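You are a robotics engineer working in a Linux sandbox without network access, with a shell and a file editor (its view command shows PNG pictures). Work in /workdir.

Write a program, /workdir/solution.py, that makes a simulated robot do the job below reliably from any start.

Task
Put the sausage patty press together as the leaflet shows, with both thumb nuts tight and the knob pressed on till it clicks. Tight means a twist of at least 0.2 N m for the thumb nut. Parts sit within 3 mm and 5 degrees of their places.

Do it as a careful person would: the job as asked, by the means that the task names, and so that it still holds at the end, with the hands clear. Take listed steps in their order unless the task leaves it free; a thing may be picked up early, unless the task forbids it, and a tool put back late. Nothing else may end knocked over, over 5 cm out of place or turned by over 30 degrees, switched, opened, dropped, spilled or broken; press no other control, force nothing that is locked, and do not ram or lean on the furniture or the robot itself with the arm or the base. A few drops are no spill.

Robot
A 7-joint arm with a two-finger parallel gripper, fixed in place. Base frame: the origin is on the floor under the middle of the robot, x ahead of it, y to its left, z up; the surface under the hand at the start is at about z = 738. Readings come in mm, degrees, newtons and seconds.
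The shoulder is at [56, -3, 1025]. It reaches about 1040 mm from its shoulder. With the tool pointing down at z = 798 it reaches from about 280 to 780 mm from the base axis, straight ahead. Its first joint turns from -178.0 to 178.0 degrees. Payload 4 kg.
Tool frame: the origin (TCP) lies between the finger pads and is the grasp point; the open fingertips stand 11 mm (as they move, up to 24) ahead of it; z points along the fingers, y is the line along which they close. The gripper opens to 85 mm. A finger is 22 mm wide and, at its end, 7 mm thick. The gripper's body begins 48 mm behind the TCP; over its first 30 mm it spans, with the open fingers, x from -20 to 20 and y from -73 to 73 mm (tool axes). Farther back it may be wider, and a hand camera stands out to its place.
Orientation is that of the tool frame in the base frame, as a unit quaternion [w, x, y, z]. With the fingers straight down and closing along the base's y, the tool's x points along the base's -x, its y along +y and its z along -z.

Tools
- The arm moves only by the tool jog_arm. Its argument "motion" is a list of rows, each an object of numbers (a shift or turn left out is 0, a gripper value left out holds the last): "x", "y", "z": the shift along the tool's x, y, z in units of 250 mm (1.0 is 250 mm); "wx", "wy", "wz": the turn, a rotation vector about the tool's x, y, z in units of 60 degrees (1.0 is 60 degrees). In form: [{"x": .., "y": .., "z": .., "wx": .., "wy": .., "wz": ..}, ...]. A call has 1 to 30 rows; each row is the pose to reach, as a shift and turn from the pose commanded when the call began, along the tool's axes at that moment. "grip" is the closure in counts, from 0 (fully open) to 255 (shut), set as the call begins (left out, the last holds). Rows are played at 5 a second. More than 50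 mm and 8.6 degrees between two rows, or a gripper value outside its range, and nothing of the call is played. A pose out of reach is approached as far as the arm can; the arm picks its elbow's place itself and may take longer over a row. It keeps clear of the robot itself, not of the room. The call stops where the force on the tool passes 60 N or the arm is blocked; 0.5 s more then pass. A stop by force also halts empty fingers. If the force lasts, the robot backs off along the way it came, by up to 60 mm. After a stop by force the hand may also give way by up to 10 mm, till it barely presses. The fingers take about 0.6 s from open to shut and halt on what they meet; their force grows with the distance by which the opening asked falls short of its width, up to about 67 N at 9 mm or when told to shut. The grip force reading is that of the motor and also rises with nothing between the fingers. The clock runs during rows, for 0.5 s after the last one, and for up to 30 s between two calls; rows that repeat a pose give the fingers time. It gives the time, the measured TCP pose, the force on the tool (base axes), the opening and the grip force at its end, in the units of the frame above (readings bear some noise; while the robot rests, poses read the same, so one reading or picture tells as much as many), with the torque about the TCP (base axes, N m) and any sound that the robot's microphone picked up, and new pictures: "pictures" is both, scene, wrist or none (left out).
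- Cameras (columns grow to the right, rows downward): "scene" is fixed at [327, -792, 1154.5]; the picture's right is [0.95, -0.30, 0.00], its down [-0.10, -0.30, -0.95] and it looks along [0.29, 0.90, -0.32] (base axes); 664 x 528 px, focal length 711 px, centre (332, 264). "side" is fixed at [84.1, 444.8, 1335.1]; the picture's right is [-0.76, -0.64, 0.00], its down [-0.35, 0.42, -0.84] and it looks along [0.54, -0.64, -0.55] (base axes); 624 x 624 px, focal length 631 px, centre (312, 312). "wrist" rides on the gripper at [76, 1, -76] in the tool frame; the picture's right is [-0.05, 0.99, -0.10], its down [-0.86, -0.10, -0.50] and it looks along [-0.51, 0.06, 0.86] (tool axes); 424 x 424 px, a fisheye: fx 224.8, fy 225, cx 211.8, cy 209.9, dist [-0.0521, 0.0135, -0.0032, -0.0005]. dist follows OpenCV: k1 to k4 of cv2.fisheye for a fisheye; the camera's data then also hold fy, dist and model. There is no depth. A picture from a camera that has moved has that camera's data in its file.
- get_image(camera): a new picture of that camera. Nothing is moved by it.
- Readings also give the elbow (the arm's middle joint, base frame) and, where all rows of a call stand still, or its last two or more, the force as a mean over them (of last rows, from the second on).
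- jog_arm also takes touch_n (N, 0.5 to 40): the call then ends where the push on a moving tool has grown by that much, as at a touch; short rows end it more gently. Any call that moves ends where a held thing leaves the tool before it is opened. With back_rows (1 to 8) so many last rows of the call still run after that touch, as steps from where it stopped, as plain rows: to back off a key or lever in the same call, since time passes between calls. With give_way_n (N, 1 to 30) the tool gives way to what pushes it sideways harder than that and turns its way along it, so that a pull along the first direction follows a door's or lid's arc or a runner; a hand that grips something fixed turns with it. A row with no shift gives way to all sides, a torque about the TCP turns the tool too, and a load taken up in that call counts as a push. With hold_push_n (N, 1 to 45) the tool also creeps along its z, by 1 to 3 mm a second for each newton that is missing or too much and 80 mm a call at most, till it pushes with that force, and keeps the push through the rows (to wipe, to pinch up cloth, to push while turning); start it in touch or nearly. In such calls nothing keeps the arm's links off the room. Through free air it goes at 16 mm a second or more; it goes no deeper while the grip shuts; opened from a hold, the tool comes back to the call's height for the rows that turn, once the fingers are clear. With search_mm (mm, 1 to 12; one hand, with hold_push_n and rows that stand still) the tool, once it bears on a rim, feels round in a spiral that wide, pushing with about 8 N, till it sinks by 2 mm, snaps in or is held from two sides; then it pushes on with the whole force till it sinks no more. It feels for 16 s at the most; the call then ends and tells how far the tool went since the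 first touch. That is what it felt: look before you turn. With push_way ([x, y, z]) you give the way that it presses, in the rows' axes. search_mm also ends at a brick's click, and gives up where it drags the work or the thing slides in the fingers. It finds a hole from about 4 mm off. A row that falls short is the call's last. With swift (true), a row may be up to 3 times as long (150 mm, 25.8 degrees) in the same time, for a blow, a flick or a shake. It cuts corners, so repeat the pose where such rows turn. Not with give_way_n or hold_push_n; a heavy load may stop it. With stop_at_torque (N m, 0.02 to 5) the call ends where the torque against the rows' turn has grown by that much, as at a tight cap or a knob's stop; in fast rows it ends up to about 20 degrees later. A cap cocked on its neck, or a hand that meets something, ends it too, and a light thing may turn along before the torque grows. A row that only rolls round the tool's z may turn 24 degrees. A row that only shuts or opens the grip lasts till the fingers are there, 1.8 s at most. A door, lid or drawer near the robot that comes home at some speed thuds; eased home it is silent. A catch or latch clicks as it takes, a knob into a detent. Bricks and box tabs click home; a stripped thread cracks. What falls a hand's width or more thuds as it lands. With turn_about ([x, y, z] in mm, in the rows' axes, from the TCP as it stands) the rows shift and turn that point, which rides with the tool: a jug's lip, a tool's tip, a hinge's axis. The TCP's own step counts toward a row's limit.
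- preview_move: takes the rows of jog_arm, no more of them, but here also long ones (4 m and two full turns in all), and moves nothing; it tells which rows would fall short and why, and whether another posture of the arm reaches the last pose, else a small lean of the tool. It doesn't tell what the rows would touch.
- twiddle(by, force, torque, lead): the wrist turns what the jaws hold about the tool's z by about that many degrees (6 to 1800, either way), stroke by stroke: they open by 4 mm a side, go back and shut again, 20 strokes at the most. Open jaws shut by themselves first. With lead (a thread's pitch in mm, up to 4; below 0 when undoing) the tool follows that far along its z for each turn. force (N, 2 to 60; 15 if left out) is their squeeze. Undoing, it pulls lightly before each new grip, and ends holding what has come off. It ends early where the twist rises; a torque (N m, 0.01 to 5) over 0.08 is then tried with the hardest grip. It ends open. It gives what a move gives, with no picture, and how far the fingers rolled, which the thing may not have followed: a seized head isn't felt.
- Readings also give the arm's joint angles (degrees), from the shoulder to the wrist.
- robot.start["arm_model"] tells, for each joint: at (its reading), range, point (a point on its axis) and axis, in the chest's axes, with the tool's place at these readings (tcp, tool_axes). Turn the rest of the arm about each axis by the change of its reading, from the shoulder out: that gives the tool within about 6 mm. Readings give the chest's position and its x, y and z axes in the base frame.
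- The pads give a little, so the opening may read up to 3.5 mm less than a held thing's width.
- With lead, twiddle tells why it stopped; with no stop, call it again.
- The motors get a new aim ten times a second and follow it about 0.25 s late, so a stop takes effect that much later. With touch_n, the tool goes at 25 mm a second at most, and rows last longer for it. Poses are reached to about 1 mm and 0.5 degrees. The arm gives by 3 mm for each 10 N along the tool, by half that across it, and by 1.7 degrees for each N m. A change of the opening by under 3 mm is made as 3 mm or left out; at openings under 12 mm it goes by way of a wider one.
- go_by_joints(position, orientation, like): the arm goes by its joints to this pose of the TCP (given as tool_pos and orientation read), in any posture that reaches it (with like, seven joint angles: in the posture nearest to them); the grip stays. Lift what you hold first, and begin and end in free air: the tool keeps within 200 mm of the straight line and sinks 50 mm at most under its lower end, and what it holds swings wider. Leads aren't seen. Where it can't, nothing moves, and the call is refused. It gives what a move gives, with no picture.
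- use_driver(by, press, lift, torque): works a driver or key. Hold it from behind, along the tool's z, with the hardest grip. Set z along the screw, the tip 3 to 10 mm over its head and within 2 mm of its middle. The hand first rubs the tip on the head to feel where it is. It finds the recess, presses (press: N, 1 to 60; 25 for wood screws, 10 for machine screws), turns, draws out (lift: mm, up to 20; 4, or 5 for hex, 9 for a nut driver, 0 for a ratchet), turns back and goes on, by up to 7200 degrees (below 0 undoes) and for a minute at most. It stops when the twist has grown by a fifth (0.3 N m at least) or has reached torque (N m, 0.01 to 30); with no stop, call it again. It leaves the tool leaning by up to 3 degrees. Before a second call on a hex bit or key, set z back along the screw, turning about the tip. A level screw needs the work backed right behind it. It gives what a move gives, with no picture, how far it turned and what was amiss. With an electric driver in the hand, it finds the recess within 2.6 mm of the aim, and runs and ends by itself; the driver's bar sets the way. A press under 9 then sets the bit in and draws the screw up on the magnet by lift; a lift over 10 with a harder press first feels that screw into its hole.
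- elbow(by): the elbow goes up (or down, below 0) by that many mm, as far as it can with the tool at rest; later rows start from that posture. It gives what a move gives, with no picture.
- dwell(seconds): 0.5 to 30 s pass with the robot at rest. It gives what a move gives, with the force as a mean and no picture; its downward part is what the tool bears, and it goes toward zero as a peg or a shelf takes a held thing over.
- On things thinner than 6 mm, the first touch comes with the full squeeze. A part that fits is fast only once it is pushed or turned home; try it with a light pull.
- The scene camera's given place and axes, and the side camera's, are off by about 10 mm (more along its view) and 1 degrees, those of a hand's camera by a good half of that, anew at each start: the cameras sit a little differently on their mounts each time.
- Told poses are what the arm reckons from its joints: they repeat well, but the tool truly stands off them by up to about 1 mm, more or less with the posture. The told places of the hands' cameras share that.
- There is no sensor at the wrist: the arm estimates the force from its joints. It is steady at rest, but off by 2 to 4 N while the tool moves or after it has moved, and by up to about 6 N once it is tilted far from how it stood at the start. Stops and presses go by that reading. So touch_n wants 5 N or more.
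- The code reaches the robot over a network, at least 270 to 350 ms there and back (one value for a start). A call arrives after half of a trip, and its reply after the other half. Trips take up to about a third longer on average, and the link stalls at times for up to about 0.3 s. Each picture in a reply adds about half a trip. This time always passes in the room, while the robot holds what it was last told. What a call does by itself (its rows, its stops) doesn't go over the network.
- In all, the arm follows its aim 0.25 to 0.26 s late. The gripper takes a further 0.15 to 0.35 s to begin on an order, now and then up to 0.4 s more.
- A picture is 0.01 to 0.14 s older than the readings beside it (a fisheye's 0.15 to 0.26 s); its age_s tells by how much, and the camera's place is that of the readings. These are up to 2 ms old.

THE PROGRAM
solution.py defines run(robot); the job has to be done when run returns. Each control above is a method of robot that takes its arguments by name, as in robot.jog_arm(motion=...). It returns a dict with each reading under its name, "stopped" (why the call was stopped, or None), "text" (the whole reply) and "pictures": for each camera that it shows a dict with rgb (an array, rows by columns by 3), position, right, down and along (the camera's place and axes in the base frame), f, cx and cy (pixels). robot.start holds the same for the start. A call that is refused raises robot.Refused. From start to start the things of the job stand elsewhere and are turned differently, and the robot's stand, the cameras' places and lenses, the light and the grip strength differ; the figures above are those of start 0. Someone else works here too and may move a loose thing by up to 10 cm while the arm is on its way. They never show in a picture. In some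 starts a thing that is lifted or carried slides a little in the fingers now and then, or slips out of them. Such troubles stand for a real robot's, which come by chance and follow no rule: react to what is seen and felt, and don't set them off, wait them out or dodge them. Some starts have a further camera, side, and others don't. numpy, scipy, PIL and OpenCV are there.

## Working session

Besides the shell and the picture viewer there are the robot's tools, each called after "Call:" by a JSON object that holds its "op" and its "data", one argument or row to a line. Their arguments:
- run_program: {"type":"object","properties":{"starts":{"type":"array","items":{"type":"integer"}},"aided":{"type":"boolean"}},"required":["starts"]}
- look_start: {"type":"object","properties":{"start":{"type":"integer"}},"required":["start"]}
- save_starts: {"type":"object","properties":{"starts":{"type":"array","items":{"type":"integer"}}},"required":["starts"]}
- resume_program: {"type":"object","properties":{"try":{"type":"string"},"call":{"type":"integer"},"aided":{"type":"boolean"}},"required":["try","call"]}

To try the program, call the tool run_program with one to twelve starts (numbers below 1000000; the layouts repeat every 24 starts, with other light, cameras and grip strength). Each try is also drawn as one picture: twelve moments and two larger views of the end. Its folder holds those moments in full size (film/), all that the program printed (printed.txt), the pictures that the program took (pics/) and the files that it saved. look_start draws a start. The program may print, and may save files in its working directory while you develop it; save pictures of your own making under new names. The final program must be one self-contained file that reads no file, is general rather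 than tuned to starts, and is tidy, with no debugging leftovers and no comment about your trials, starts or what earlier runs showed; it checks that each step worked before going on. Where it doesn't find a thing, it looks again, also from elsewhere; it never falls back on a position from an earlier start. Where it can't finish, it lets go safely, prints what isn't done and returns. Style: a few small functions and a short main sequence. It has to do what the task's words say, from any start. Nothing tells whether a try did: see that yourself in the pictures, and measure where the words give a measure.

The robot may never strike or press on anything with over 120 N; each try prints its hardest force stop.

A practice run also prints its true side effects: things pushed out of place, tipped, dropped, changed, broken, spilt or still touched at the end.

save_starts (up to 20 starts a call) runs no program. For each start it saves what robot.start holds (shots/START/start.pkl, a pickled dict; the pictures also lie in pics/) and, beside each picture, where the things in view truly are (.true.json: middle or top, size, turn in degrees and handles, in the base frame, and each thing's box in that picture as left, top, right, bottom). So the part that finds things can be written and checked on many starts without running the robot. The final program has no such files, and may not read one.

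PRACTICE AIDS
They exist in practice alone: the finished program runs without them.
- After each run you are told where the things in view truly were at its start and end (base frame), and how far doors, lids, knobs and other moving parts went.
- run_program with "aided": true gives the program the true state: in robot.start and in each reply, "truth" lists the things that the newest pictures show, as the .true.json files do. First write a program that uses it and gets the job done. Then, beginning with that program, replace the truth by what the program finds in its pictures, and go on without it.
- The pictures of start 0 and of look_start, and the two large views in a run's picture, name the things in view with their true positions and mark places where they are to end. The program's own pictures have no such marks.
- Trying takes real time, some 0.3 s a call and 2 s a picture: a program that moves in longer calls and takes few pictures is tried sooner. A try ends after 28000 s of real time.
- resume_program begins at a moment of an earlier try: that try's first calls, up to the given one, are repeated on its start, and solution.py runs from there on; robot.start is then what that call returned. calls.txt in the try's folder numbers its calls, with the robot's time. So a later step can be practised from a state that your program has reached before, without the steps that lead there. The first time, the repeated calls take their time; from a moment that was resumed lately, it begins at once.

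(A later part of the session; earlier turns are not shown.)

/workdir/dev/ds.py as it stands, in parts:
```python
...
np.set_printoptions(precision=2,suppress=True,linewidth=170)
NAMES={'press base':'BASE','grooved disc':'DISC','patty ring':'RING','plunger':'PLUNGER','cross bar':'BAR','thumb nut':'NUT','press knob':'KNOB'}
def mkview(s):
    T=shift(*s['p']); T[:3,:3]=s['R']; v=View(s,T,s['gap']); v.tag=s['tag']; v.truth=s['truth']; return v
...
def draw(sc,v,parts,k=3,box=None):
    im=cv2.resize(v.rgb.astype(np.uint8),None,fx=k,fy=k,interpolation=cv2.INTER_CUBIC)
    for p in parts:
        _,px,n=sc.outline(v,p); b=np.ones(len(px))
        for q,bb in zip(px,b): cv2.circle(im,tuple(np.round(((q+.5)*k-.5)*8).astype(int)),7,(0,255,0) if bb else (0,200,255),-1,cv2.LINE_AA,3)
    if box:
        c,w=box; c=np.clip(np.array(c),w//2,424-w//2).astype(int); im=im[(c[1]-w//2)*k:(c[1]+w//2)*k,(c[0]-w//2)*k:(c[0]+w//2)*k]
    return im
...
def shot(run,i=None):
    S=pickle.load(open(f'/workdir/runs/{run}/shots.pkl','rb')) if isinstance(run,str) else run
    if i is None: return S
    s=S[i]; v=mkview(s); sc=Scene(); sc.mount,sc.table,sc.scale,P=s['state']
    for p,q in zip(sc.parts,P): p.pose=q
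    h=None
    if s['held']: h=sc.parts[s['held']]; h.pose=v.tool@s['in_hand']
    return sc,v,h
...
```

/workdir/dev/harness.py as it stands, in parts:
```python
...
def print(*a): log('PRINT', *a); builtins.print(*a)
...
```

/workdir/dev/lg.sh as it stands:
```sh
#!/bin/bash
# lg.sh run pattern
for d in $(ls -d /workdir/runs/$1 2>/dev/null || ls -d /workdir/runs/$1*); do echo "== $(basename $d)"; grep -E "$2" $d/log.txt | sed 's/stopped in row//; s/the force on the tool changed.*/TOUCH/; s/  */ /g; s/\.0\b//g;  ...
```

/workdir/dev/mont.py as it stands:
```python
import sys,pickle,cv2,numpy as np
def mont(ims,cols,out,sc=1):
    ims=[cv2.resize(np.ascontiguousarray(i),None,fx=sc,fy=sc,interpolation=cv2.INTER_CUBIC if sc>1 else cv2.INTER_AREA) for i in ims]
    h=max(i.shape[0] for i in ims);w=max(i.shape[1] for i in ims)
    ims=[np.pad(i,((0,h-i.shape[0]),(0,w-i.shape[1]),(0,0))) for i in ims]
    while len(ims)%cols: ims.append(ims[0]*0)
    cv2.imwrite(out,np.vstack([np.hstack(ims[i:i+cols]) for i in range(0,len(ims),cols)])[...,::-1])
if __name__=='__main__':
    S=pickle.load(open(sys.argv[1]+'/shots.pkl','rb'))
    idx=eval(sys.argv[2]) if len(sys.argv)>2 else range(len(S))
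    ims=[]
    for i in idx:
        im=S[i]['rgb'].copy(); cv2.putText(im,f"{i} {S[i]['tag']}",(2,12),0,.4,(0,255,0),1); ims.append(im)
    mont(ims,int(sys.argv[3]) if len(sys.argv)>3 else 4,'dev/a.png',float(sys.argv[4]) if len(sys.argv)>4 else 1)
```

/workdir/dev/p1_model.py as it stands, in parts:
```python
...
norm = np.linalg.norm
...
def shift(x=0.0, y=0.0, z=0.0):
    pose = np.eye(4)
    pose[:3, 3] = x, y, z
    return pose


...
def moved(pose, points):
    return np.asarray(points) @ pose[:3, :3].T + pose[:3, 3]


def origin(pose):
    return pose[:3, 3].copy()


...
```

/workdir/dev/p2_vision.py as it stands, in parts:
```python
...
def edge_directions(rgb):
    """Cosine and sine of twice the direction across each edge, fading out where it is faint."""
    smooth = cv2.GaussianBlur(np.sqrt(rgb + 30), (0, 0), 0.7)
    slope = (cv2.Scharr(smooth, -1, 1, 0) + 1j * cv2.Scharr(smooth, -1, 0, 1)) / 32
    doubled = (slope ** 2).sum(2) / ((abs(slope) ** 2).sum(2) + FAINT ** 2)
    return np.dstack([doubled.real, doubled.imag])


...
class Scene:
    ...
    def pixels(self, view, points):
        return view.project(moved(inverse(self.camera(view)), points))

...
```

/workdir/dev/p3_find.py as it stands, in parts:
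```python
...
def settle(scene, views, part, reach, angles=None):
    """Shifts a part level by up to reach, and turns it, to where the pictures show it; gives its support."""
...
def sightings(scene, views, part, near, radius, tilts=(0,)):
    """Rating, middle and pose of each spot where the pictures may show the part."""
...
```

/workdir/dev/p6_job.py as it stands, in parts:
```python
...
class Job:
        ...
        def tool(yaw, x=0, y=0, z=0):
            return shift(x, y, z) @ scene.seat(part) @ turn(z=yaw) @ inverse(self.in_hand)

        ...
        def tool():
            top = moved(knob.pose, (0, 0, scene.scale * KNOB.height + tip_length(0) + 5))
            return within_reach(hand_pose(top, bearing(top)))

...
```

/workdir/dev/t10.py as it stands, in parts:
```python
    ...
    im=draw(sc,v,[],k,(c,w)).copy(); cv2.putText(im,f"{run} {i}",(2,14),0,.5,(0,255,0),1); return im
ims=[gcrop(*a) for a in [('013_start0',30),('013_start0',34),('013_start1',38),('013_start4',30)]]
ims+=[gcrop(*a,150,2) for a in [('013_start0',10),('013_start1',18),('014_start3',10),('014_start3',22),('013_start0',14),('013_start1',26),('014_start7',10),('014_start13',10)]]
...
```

View /workdir/dev/a.png

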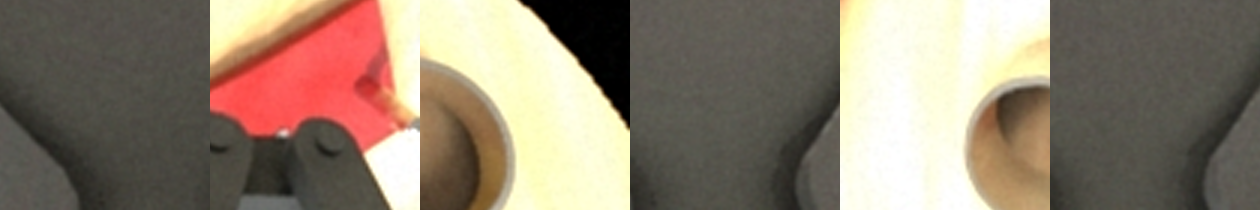

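```bash
cd /workdir/dev; ./lg.sh 019_start1 'sight' 150 | head -3; python3 -c "
from ds import *
ims=[]
S=shot('019_start1')
for i in (1,2,5,6,7,8,22,23,24,61,63,64):
    sc,v,h=shot(S,i); sc.mount=S[20]['state'][0]; w=100 if i<62 else 150; ims.append(cv2.resize(draw(sc,v,[],2,(sc.pixels(v,np.array([494,22,741.]) if i<64 else moved(v.tool,(0,0,20))),w)),(200,200)))
mont(ims,6,'a.png')"
```

```text
== 019_start1
 sight disc v8 3s 1.26(.52) [481 179 741] t0; 1.11(.40) [879 115 741] t0; TRUE [([494, 22, 741], 0)]
 sight ring v8 2s 1.90(.81) [763 60 752] t0; 1.43(.49) [ 585 -188 752] t0; TRUE [([763, 60, 752], 0)]
```

View /workdir/dev/a.png

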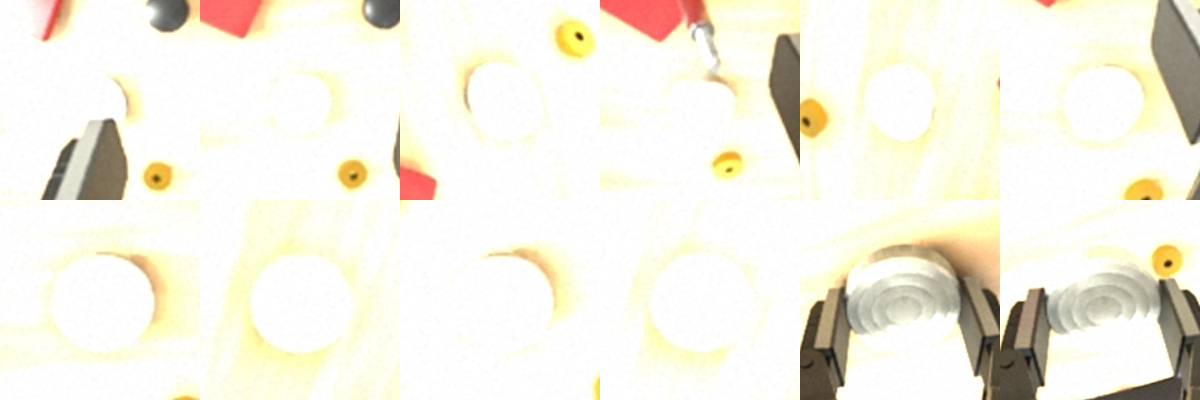

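```bash
cd /workdir/dev; sed -i 's/im=cv2.resize(v.rgb.astype(np.uint8)/im=cv2.resize(np.clip(v.rgb,0,255).astype(np.uint8)/' ds.py; cat > t19.py <<'E'
from ds import *
def stretch(v,knee,g):
    if not hasattr(v,'raw'): v.raw=v.rgb
    v.rgb=v.raw+g*np.maximum(v.raw-knee,0); v.edges=edge_directions(v.rgb)
D=[]
for run,j,ex in(('019_start1',9,(24,62,63,64)),('013_start1',9,()),('019_start7',9,(9,10,11)),('019_start13',8,())):
    S=shot(run); sc=shot(S,j)[0]; V=[mkview(s) for s in S[:j]]
    c=[t for v in V for t in v.truth if t['name']=='grooved disc'][0]['centre']; D.append((sc,V,c,[(mkview(S[i]),S[i]) for i in ex]))
x=D[0][1][2].raw; print(np.percentile(x[150:170,200:220],[1,10,50,90,99]))
for knee,g in((255,0),(220,2),(220,4),(235,5),(200,2)):
    o=[]
    for sc,V,c,E in D:
        for v in V+[e[0] for e in E]: stretch(v,knee,g)
        P=[p.pose for p in sc.parts]; p=sc.parts[1]
        F=sightings(sc,V,p,origin(sc.base.pose),500)
        o.append('T %.2f F %.2f'%(max([r for r,m,_ in F if norm(m-c)<8]+[0]),max([r for r,m,_ in F if norm(m-c)>=8]+[0])))
        for v,s in E:
            p.pose=v.tool@s['in_hand'] if s['held'] else shift(*c[:2],sc.table); o.append('%.2f'%settle(sc,[v],p,1.5))
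        o.append('|')
    print(knee,g,*o)
E
python3 t19.py
```

```text
Traceback (most recent call last):
  File "/workdir/dev/t19.py", line 9, in <module>
    x=D[0][1][2].raw; print(np.percentile(x[150:170,200:220],[1,10,50,90,99]))
      ^^^^^^^^^^^^^^
AttributeError: 'View' object has no attribute 'raw'
```

```bash
cd /workdir/dev; ls; wc -l p*.py harness.py; cat build.sh
```

```text
a.png
build.sh
cal.pkl
cal0.pkl
ds.py
e1.py
exp_flip.py
grips.pkl
harness.py
lg.sh
lib0.py
m_scene0.png
m_scene1.png
m_side0.png
m_side1.png
m_wrist0.png
m_wrist1.png
mont.py
o1.txt
o2.txt
p1_model.py
p2_vision.py
p3_find.py
p4_arm.py
p5_plan.py
p6_job.py
rep.py
t1.py
t10.py
t11.py
t12.py
t13.py
t14.py
t15.py
t16.py
t17.py
t18.py
t19.py
t2.py
t3.py
t4.py
t5.py
t6.py
t7.py
t8.py
t9.py
tab.py
tab2.py
  206 p1_model.py
  174 p2_vision.py
  145 p3_find.py
  119 p4_arm.py
  110 p5_plan.py
  327 p6_job.py
   63 harness.py
 1144 total
#!/bin/bash
# build.sh [extra files appended, e.g. harness.py]
cd /workdir/dev; cat p[0-9]_*.py "$@" > ../solution.py; python3 -c "exec(open('../solution.py').read())" && wc -l ../solution.py
```

```bash
cd /workdir/dev; cat p1_model.py p2_vision.py
```

```text
"""Puts the patty press together: disc, ring, plunger, cross bar, two thumb nuts, knob.

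The parts are found by fitting their outlines to pictures of the wrist camera, whose mount is
calibrated on them first. Lengths are in mm, angles in degrees, poses are 4 x 4 matrices.
"""
from itertools import product

import cv2
import numpy as np
from scipy import ndimage
from scipy.optimize import linear_sum_assignment
from scipy.spatial import ConvexHull, cKDTree
from scipy.spatial.transform import Rotation

norm = np.linalg.norm


# ---------------------------------------------------------------- poses

def shift(x=0.0, y=0.0, z=0.0):
    pose = np.eye(4)
    pose[:3, 3] = x, y, z
    return pose


def turn(x=0.0, y=0.0, z=0.0):
    pose = np.eye(4)
    pose[:3, :3] = cv2.Rodrigues(np.radians([x, y, z]))[0]
    return pose


def inverse(pose):
    return np.linalg.inv(pose)


def moved(pose, points):
    return np.asarray(points) @ pose[:3, :3].T + pose[:3, 3]


def origin(pose):
    return pose[:3, 3].copy()


def with_origin(pose, point):
    return shift(*(point - origin(pose))) @ pose


def twist(pose):
    """The shift and the rotation vector of a pose."""
    return np.r_[origin(pose), Rotation.from_matrix(pose[:3, :3]).as_rotvec(degrees=True)]


def from_twist(values):
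    return shift(*values[:3]) @ turn(*values[3:])


def heading(vector):
    return np.degrees(np.arctan2(vector[1], vector[0]))


def wrap(angle, period=360):
    return (angle + period / 2) % period - period / 2


# ---------------------------------------------------------------- shapes

class Shape:
    """A part at nominal size, upright, with its origin under its middle.

    solids: (x, half length, half width, profile); a profile of (radius, z) is swept round that rectangle.
    circles: (x, radius, z, facing) of holes and grooves.
    tint: weights of log R, G, B whose sum is higher on the part than around it.
    tilts: those at which it can rest on the table.
    """

    def __init__(self, solids, circles, tint, tilts=(0,)):
        self.solids = [(x, a, b, np.array(profile, float)) for x, a, b, profile in solids]
        self.tint, self.tilts, self.round = tint, tilts, solids[0][1] == 0
        self.height = max(profile[-1, 1] for *_, profile in self.solids)
        edges = [edge for solid in self.solids for edge in self.solid_edges(*solid)]
        edges += [self.rim(x, 0, 0, r, z, (0, up), (0, up), True) for x, r, z, up in circles]
        self.points, self.tangents, self.left, self.right, self.sharp = map(np.concatenate, zip(*edges))

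    @staticmethod
    def rim(x, a, b, r, z, below, above, sharp):
        """Points of a level edge, their tangents and the normals of the two faces that meet there."""
        if a:
            long, short = np.linspace(-a, a, int(a)), np.linspace(-b, b, int(b))
            sides = [(a, v, 0) for v in short] + [(u, b, 1) for u in long]
            u, v, quarter = np.array(sides + [(-u, -v, k + 2) for u, v, k in sides]).T
            angle = quarter * np.pi / 2
        else:
            angle = np.linspace(0, 2 * np.pi, 2 * int(10 + 2 * r), endpoint=False)
            u = v = 0 * angle
        out, up = np.c_[np.cos(angle), np.sin(angle), 0 * angle], np.array([0, 0, 1])
        return (np.c_[x + u, v, z + 0 * u] + r * out, np.cross(up, out), below[0] * out + below[1] * up,
                above[0] * out + above[1] * up, np.full(len(u), sharp))

    def solid_edges(self, x, a, b, profile):
        """The rims of a solid and, on a round one, the lines up its side that may form its outline."""
        steps = np.diff(profile, axis=0)
        normals = np.vstack([(0, -1), steps[:, ::-1] * (1, -1) / norm(steps, axis=1)[:, None], (0, 1)])
        for (r, z), below, above in zip(profile, normals, normals[1:]):
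            yield self.rim(x, a, b, r, z, below, above, below @ above < 0.5)
        for start, step, normal in zip(profile, steps, normals[1:] if a == 0 else []):
            for share in np.arange(0.7, norm(step), 2) / norm(step):
                points, tangents, out, _, sharp = self.rim(x, 0, 0, *(start + share * step), normal, normal, False)
                spread = tangents * np.tan(np.pi / len(points))
                yield points, np.cross(out, tangents), out - spread, out + spread, sharp

    def distance(self, points):
        """Rough distance to the surface, below 0 inside."""
        x, y, z = np.moveaxis(points, -1, 0)
        gaps = []
        for middle, a, b, profile in self.solids:
            radius = np.hypot(np.maximum(abs(x - middle) - a, 0), np.maximum(abs(y) - b, 0))
            ends = np.maximum(profile[0, 1] - z, z - profile[-1, 1])
            gaps.append(np.maximum(radius - np.interp(z, profile[:, 1], profile[:, 0]), ends))
        return np.min(gaps, axis=0)


RED, PALE, DARK, BRASS = (1, -1, 0), (-2, 0, 2), (-1, 0, 0), (0, 1, -1)
POST_X, PLATE_TOP, POST_TOP, BAR_TOP, STUD_TOP = 60, 18, 80, 94, 108
BASE = Shape([(0, 80, 45, [(1, 0), (3.2, 1.7), (4.5, 4), (4.6, 14.7), (3.5, 16.6), (1, PLATE_TOP)]),
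              (0, 0, 0, [(4.5, PLATE_TOP), (4.5, 21), (3.5, 22)])]
             + [(x, 0, 0, profile) for x in (-POST_X, POST_X)
                for profile in ([(7, PLATE_TOP), (7, POST_TOP)], [(4, POST_TOP), (4, STUD_TOP - 2), (3, STUD_TOP)])],
             [], RED)
DISC = Shape([(0, 0, 0, [(26, 0), (26, 12)])], [(0, 5.5, 0, -1)], PALE, (0, 90, 180))
RING = Shape([(0, 0, 0, [(30, 0), (30, 36)])], [(0, 26.7, 36, 1), (0, 27, 0, -1)], DARK, (0, 90))
PLUNGER = Shape([(0, 0, 0, [(24.5, 0), (25.8, 1.2), (26, 11)]), (0, 0, 0, [(6, 12), (6, 107), (5, 108)])],
                [], PALE, (0, 102))
BAR = Shape([(0, 79, 13, [(1, 0), (1, 14)])],
            [(x, r, 14, 1) for x, r in ((-POST_X, 4.3), (0, 6.3), (POST_X, 4.3))], RED)
NUT = Shape([(0, 0, 0, [(14.5, 4), (14.5, 16)]), (0, 0, 0, [(9, 0), (9, 4)])],
            [(0, 4, 16, 1), (0, 4.4, 0, -1)], BRASS, (0, 90, 180))
KNOB = Shape([(0, 0, 0, [(10.5, 0), (10.5, 12), (19.5, 18.5), (19.5, 30), (12.5, 35)])],
             [(0, 6.5, 0, -1)], DARK, (0, 64, 90, 180))


class Part:
    """seat: its place on the base; entry: how far above it the part first meets the press;
    width, grip: what the fingers span, and at what height on the part. All at nominal size."""

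    def __init__(self, name, shape, seat, entry, width, grip):
        self.name, self.shape, self.seat, self.entry, self.width, self.grip = name, shape, seat, entry, width, grip
        self.pose = None

    def hull(self, scene):
        return moved(self.pose, scene.scale * self.shape.points[::5])

    def middle(self, scene):
        return moved(self.pose, (0, 0, scene.scale * self.shape.height / 2))

    def either_way_up(self, scene):
        flipped = self.pose @ shift(z=scene.scale * self.shape.height) @ turn(x=180)
        return [self.pose, flipped] if 180 in self.shape.tilts else [self.pose]

    def upright(self):
        return self.pose[2, 2] > 0.98


def press_parts():
    """The base, then the other parts in the leaflet's order."""
    nut_start = STUD_TOP - 6.3
    return [Part("base", BASE, (0, 0, 0), 0, 14, 60),
            Part("grooved disc", DISC, (0, 0, PLATE_TOP), 5, 52, 9),
            Part("patty ring", RING, (0, 0, PLATE_TOP), 13, 60, 22),
            Part("plunger", PLUNGER, (0, 0, 31), 23, 12, 80),
            Part("cross bar", BAR, (0, 0, POST_TOP), 59, 28, 7),
            Part("first thumb nut", NUT, (-POST_X, 0, nut_start), 7, 29, 12),
            Part("second thumb nut", NUT, (POST_X, 0, nut_start), 7, 29, 12),
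            Part("knob", KNOB, (0, 0, 128), 11, 39.5, 24)]


# ---------------------------------------------------------------- the hand

CAMERA = np.array([76, 0, -76])


def tip_length(opening):
    """How far the fingertips stand ahead of the TCP: they swing on links as they close."""
    return np.sqrt(57.15 ** 2 - (opening / 2 - 5) ** 2) - 32.7 + opening / 140


def hand_distance(points, opening):
    """Rough distance of points in the tool frame to the fingers, their links and the gripper's body."""
    x, y, z = np.moveaxis(points, -1, 0)
    x, y, back = abs(x), abs(y), tip_length(opening) - z
    fingers = np.max([x - 11, opening / 2 - y, y - opening / 2 - 7 - 0.3 * np.maximum(back, 0), -back, back - 40], 0)
    hollow = np.minimum(np.interp(z, (-48, -22), (5 + opening / 4.5, opening / 2)) - y, z + 48)
    links = np.max([x - 20, 0.7 * (y - opening / 2 + 18 - back), y - 73, 36 - back, hollow], 0)
    return np.minimum(fingers, links)


def wrist_distance(points):
    """Rough distance of points in the tool frame to the camera and the wrist."""
    barrel = np.maximum(norm(points[:, :2], axis=1) - 55, points[:, 2] + 72)
    return np.minimum(barrel, norm(points - CAMERA - (9, 0, -14), axis=1) - 30)


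def hand_corners(opening):
    """Outermost points of the fingertips, the links, the wrist and the camera, in the tool frame."""
    rings = [(11, opening / 2 + 7, tip_length(opening)), (20, 73, -45), (55, 30, -72), (45, 45, -310)]
    corners = [(i * x, j * y, z) for x, y, z in rings for i in (-1, 1) for j in (-1, 1)]
    return np.array(corners + [CAMERA + (18, j * 18, 4) for j in (-1, 1)])


# ---------------------------------------------------------------- vision

FAINT = 0.2


class View:
    """A picture of the wrist camera, with the tool's pose and opening."""

    def __init__(self, picture, tool, opening):
        self.tool, self.opening = tool, opening
        self.told = shift(*picture["position"])
        self.told[:3, :3] = np.c_[picture["right"], picture["down"], picture["along"]]
        self.focal = np.array([picture["f"], picture.get("fy", picture["f"])])
        self.centre = np.array([picture["cx"], picture["cy"]])
        self.dist = picture["dist"]
        self.rgb = picture["rgb"].astype(np.float32)
        self.edges = edge_directions(self.rgb)

    def project(self, points):
        """Pixels of points given in the camera's frame."""
        radius = np.hypot(points[..., 0], points[..., 1]) + 1e-9
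        angle = np.minimum(np.arctan2(radius, points[..., 2]), 1.4)
        bent = angle * np.polyval([*self.dist[::-1], 1], angle ** 2)
        return points[..., :2] * (bent / radius)[..., None] * self.focal + self.centre

    def in_frame(self, pixels):
        size = np.array(self.rgb.shape[1::-1])
        return (abs(pixels - size / 2) < size / 2 - 5).all(-1) & (norm(pixels - self.centre, axis=-1) < 0.52 * size[0])


def sample(image, pixels):
    return cv2.remap(image, pixels.astype(np.float32), None, cv2.INTER_LINEAR, borderMode=cv2.BORDER_REPLICATE)


def edge_directions(rgb):
    """Cosine and sine of twice the direction across each edge, fading out where it is faint."""
    smooth = cv2.GaussianBlur(np.sqrt(rgb + 30), (0, 0), 0.7)
    slope = (cv2.Scharr(smooth, -1, 1, 0) + 1j * cv2.Scharr(smooth, -1, 0, 1)) / 32
    doubled = (slope ** 2).sum(2) / ((abs(slope) ** 2).sum(2) + FAINT ** 2)
    return np.dstack([doubled.real, doubled.imag])


def nearest_edges(view, pixels, normals, reach):
    """Offset along each normal, in pixels, of the clearest edge within reach, and a weight for it."""
    steps = np.arange(-reach - 2, reach + 2.1, 0.25)
    line = pixels[:, None] + steps[:, None] * normals[:, None]
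    along = normals[:, None, ::-1] * (1, -1)
    colour = sum(sample(view.rgb, line + k * along) for k in (-1, 0, 1)) / 3
    colour /= np.sqrt(colour.mean(1, keepdims=True) + 30)
    slope = 2 * norm(ndimage.gaussian_filter1d(colour, 2.2, axis=1, order=1), axis=2)
    before, here, after = slope[:, :-2], slope[:, 1:-1], slope[:, 2:]
    steps = steps[1:-1]
    merit = (here >= before) * (here > after) * (abs(steps) <= reach) * here * np.exp(-(steps / reach) ** 2)
    best = np.arange(len(pixels)), merit.argmax(1)
    fine = (after - before)[best] / np.maximum(2 * here - before - after, 1e-6)[best] / 8
    return steps[best[1]] + np.clip(fine, -0.2, 0.2), (merit[best] > 0) * np.clip(here[best] / 0.5 - 0.2, 0, 1)


class Scene:
    """What is known of the table, the parts and the camera's mount.

    stack: the parts that sit on the base; free: the lines that bound the table between the robot and the parts.
    """

    def __init__(self):
        self.table, self.scale, self.mount = 738.0, 0.96, np.eye(4)
        self.parts = press_parts()
        self.base, self.stack, self.free = self.parts[0], [], None

    def group(self, part):
        """The part and what it carries."""
        return [part] + self.stack * (part is self.base)

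    def others(self, *parts):
        return [other for other in self.parts if other not in parts and other.pose is not None]

    def seat(self, part):
        return self.base.pose @ shift(*self.scale * np.array(part.seat))

    def restack(self):
        for part in self.stack:
            part.pose = self.seat(part)

    def camera(self, view):
        return view.told @ self.mount

    def pixels(self, view, points):
        return view.project(moved(inverse(self.camera(view)), points))

    def distance(self, part, points):
        return self.scale * part.shape.distance(moved(inverse(part.pose), points) / self.scale)

    def in_sight(self, view, points):
        """Which points lie in the picture and are not hidden by the hand."""
        to_tool = inverse(view.tool)
        eye, local = moved(to_tool, origin(self.camera(view))), moved(to_tool, points)
        free = view.in_frame(self.pixels(view, points))
        for x in (20, 11, 4, -4, -11):
            share = (eye[0] - x) / np.maximum(eye[0] - local[..., :1], eye[0] - x)
            free &= hand_distance(eye + share * (local - eye), view.opening) > 2
        return free

    def outline(self, view, part):
        """The visible edge points of a part in its own frame, their pixels and their normals in the picture."""
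        shape, eye = part.shape, origin(self.camera(view))
        rays = moved(inverse(part.pose), eye) / self.scale - shape.points
        left, right = (rays * shape.left).sum(1) > 0, (rays * shape.right).sum(1) > 0
        index = np.flatnonzero((left != right) | (shape.sharp & left))
        points = moved(part.pose, self.scale * shape.points[index])
        rays = (eye - points) / norm(eye - points, axis=1)[:, None]
        path = points[:, None] + np.r_[1.5, 3:180:3][:, None] * rays[:, None]
        seen = self.in_sight(view, points) & (self.distance(part, path).min(1) > -0.25)
        for other in self.others(part):
            if norm(path[::8] - origin(other.pose), axis=2).min(initial=999) < 130:
                seen &= self.distance(other, path).min(1) > 0
        index, points = index[seen], points[seen]
        pixels, bounding = self.pixels(view, points), (left != right)[index]
        keep = np.flatnonzero(bounding | (cKDTree(pixels[bounding]).query(pixels)[0] > 3))
        keep = keep[np.unique(pixels[keep] // 2, axis=0, return_index=True)[1]]
        index, points, pixels = index[keep], points[keep], pixels[keep]
        along = self.pixels(view, points + 0.1 * shape.tangents[index] @ part.pose[:3, :3].T) - pixels
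        return shape.points[index], pixels, along[:, ::-1] * (1, -1) / (norm(along, axis=1)[:, None] + 1e-12)

    def match(self, view, part, reach):
        """Pairs a part's outline with edges of the picture."""
        points, pixels, normals = self.outline(view, part)
        offsets, weights = nearest_edges(view, pixels, normals, reach) if len(points) else np.zeros((2, 0))
        return points, pixels + offsets[:, None] * normals, normals, weights

    def misfit(self, view, part, points, edges, normals, _):
        return ((self.pixels(view, moved(part.pose, self.scale * points)) - edges) * normals).sum(1)

    def support(self, views, part, offsets=np.zeros((1, 3))):
        """How well the pictures bear out a part's outline, from about 0 to 1, with the part shifted by each offset."""
        votes = [np.zeros((len(offsets), 8))]
        for view, member in product(views, self.group(part)):
            points, _, normals = self.outline(view, member)
            if len(points):
                pixels = self.pixels(view, moved(member.pose, self.scale * points) + offsets[:, None])
                votes.append((sample(view.edges, pixels) @ (1, 1j) * (normals @ (1, -1j)) ** 2).real)
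        return np.hstack(votes).mean(1)

    def fit(self, views, parts, apply, spread, reaches):
        """Finds the values, of about the given spread, with which apply(values) lays the outlines on the edges."""
        values, unit = np.zeros(len(spread)), np.eye(len(spread))
        apply(values)
        for reach in reaches:
            matches = [(view, part, *self.match(view, part, reach)) for view in views for part in parts]
            trust = np.concatenate([match[-1] for match in matches])

            def errors(trial):
                apply(trial * spread)
                return np.concatenate([self.misfit(*match) for match in matches])

            error, step = errors(values), 0 * values
            slopes = np.array([(errors(values + 0.01 * axis) - error) / 0.01 for axis in unit])
            for _ in range(8):
                weighted = slopes * trust / (1 + ((error + step @ slopes) / (0.25 * reach)) ** 2)
                step = -np.linalg.solve(weighted @ slopes.T + unit, weighted @ error + values)
            values = values + step
            apply(values * spread)

    def calibrate(self, views, parts, reaches):
        """Fits the camera's mount, the table's height, the parts' size and their places on the table together."""
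        mount, table, scale, poses = self.mount, self.table, self.scale, [part.pose for part in parts]

        def apply(values):
            self.mount, self.table, self.scale = mount @ from_twist(values[:6]), table + values[6], scale + values[7]
            for part, pose, (x, y, yaw) in zip(parts, poses, values[8:].reshape(-1, 3)):
                part.pose = shift(x, y, values[6]) @ pose @ turn(z=yaw)

        self.fit(views, parts, apply, [4, 4, 4, 0.7, 0.7, 0.7, 10, 0.04] + [10, 10, 5] * len(parts), reaches)
```

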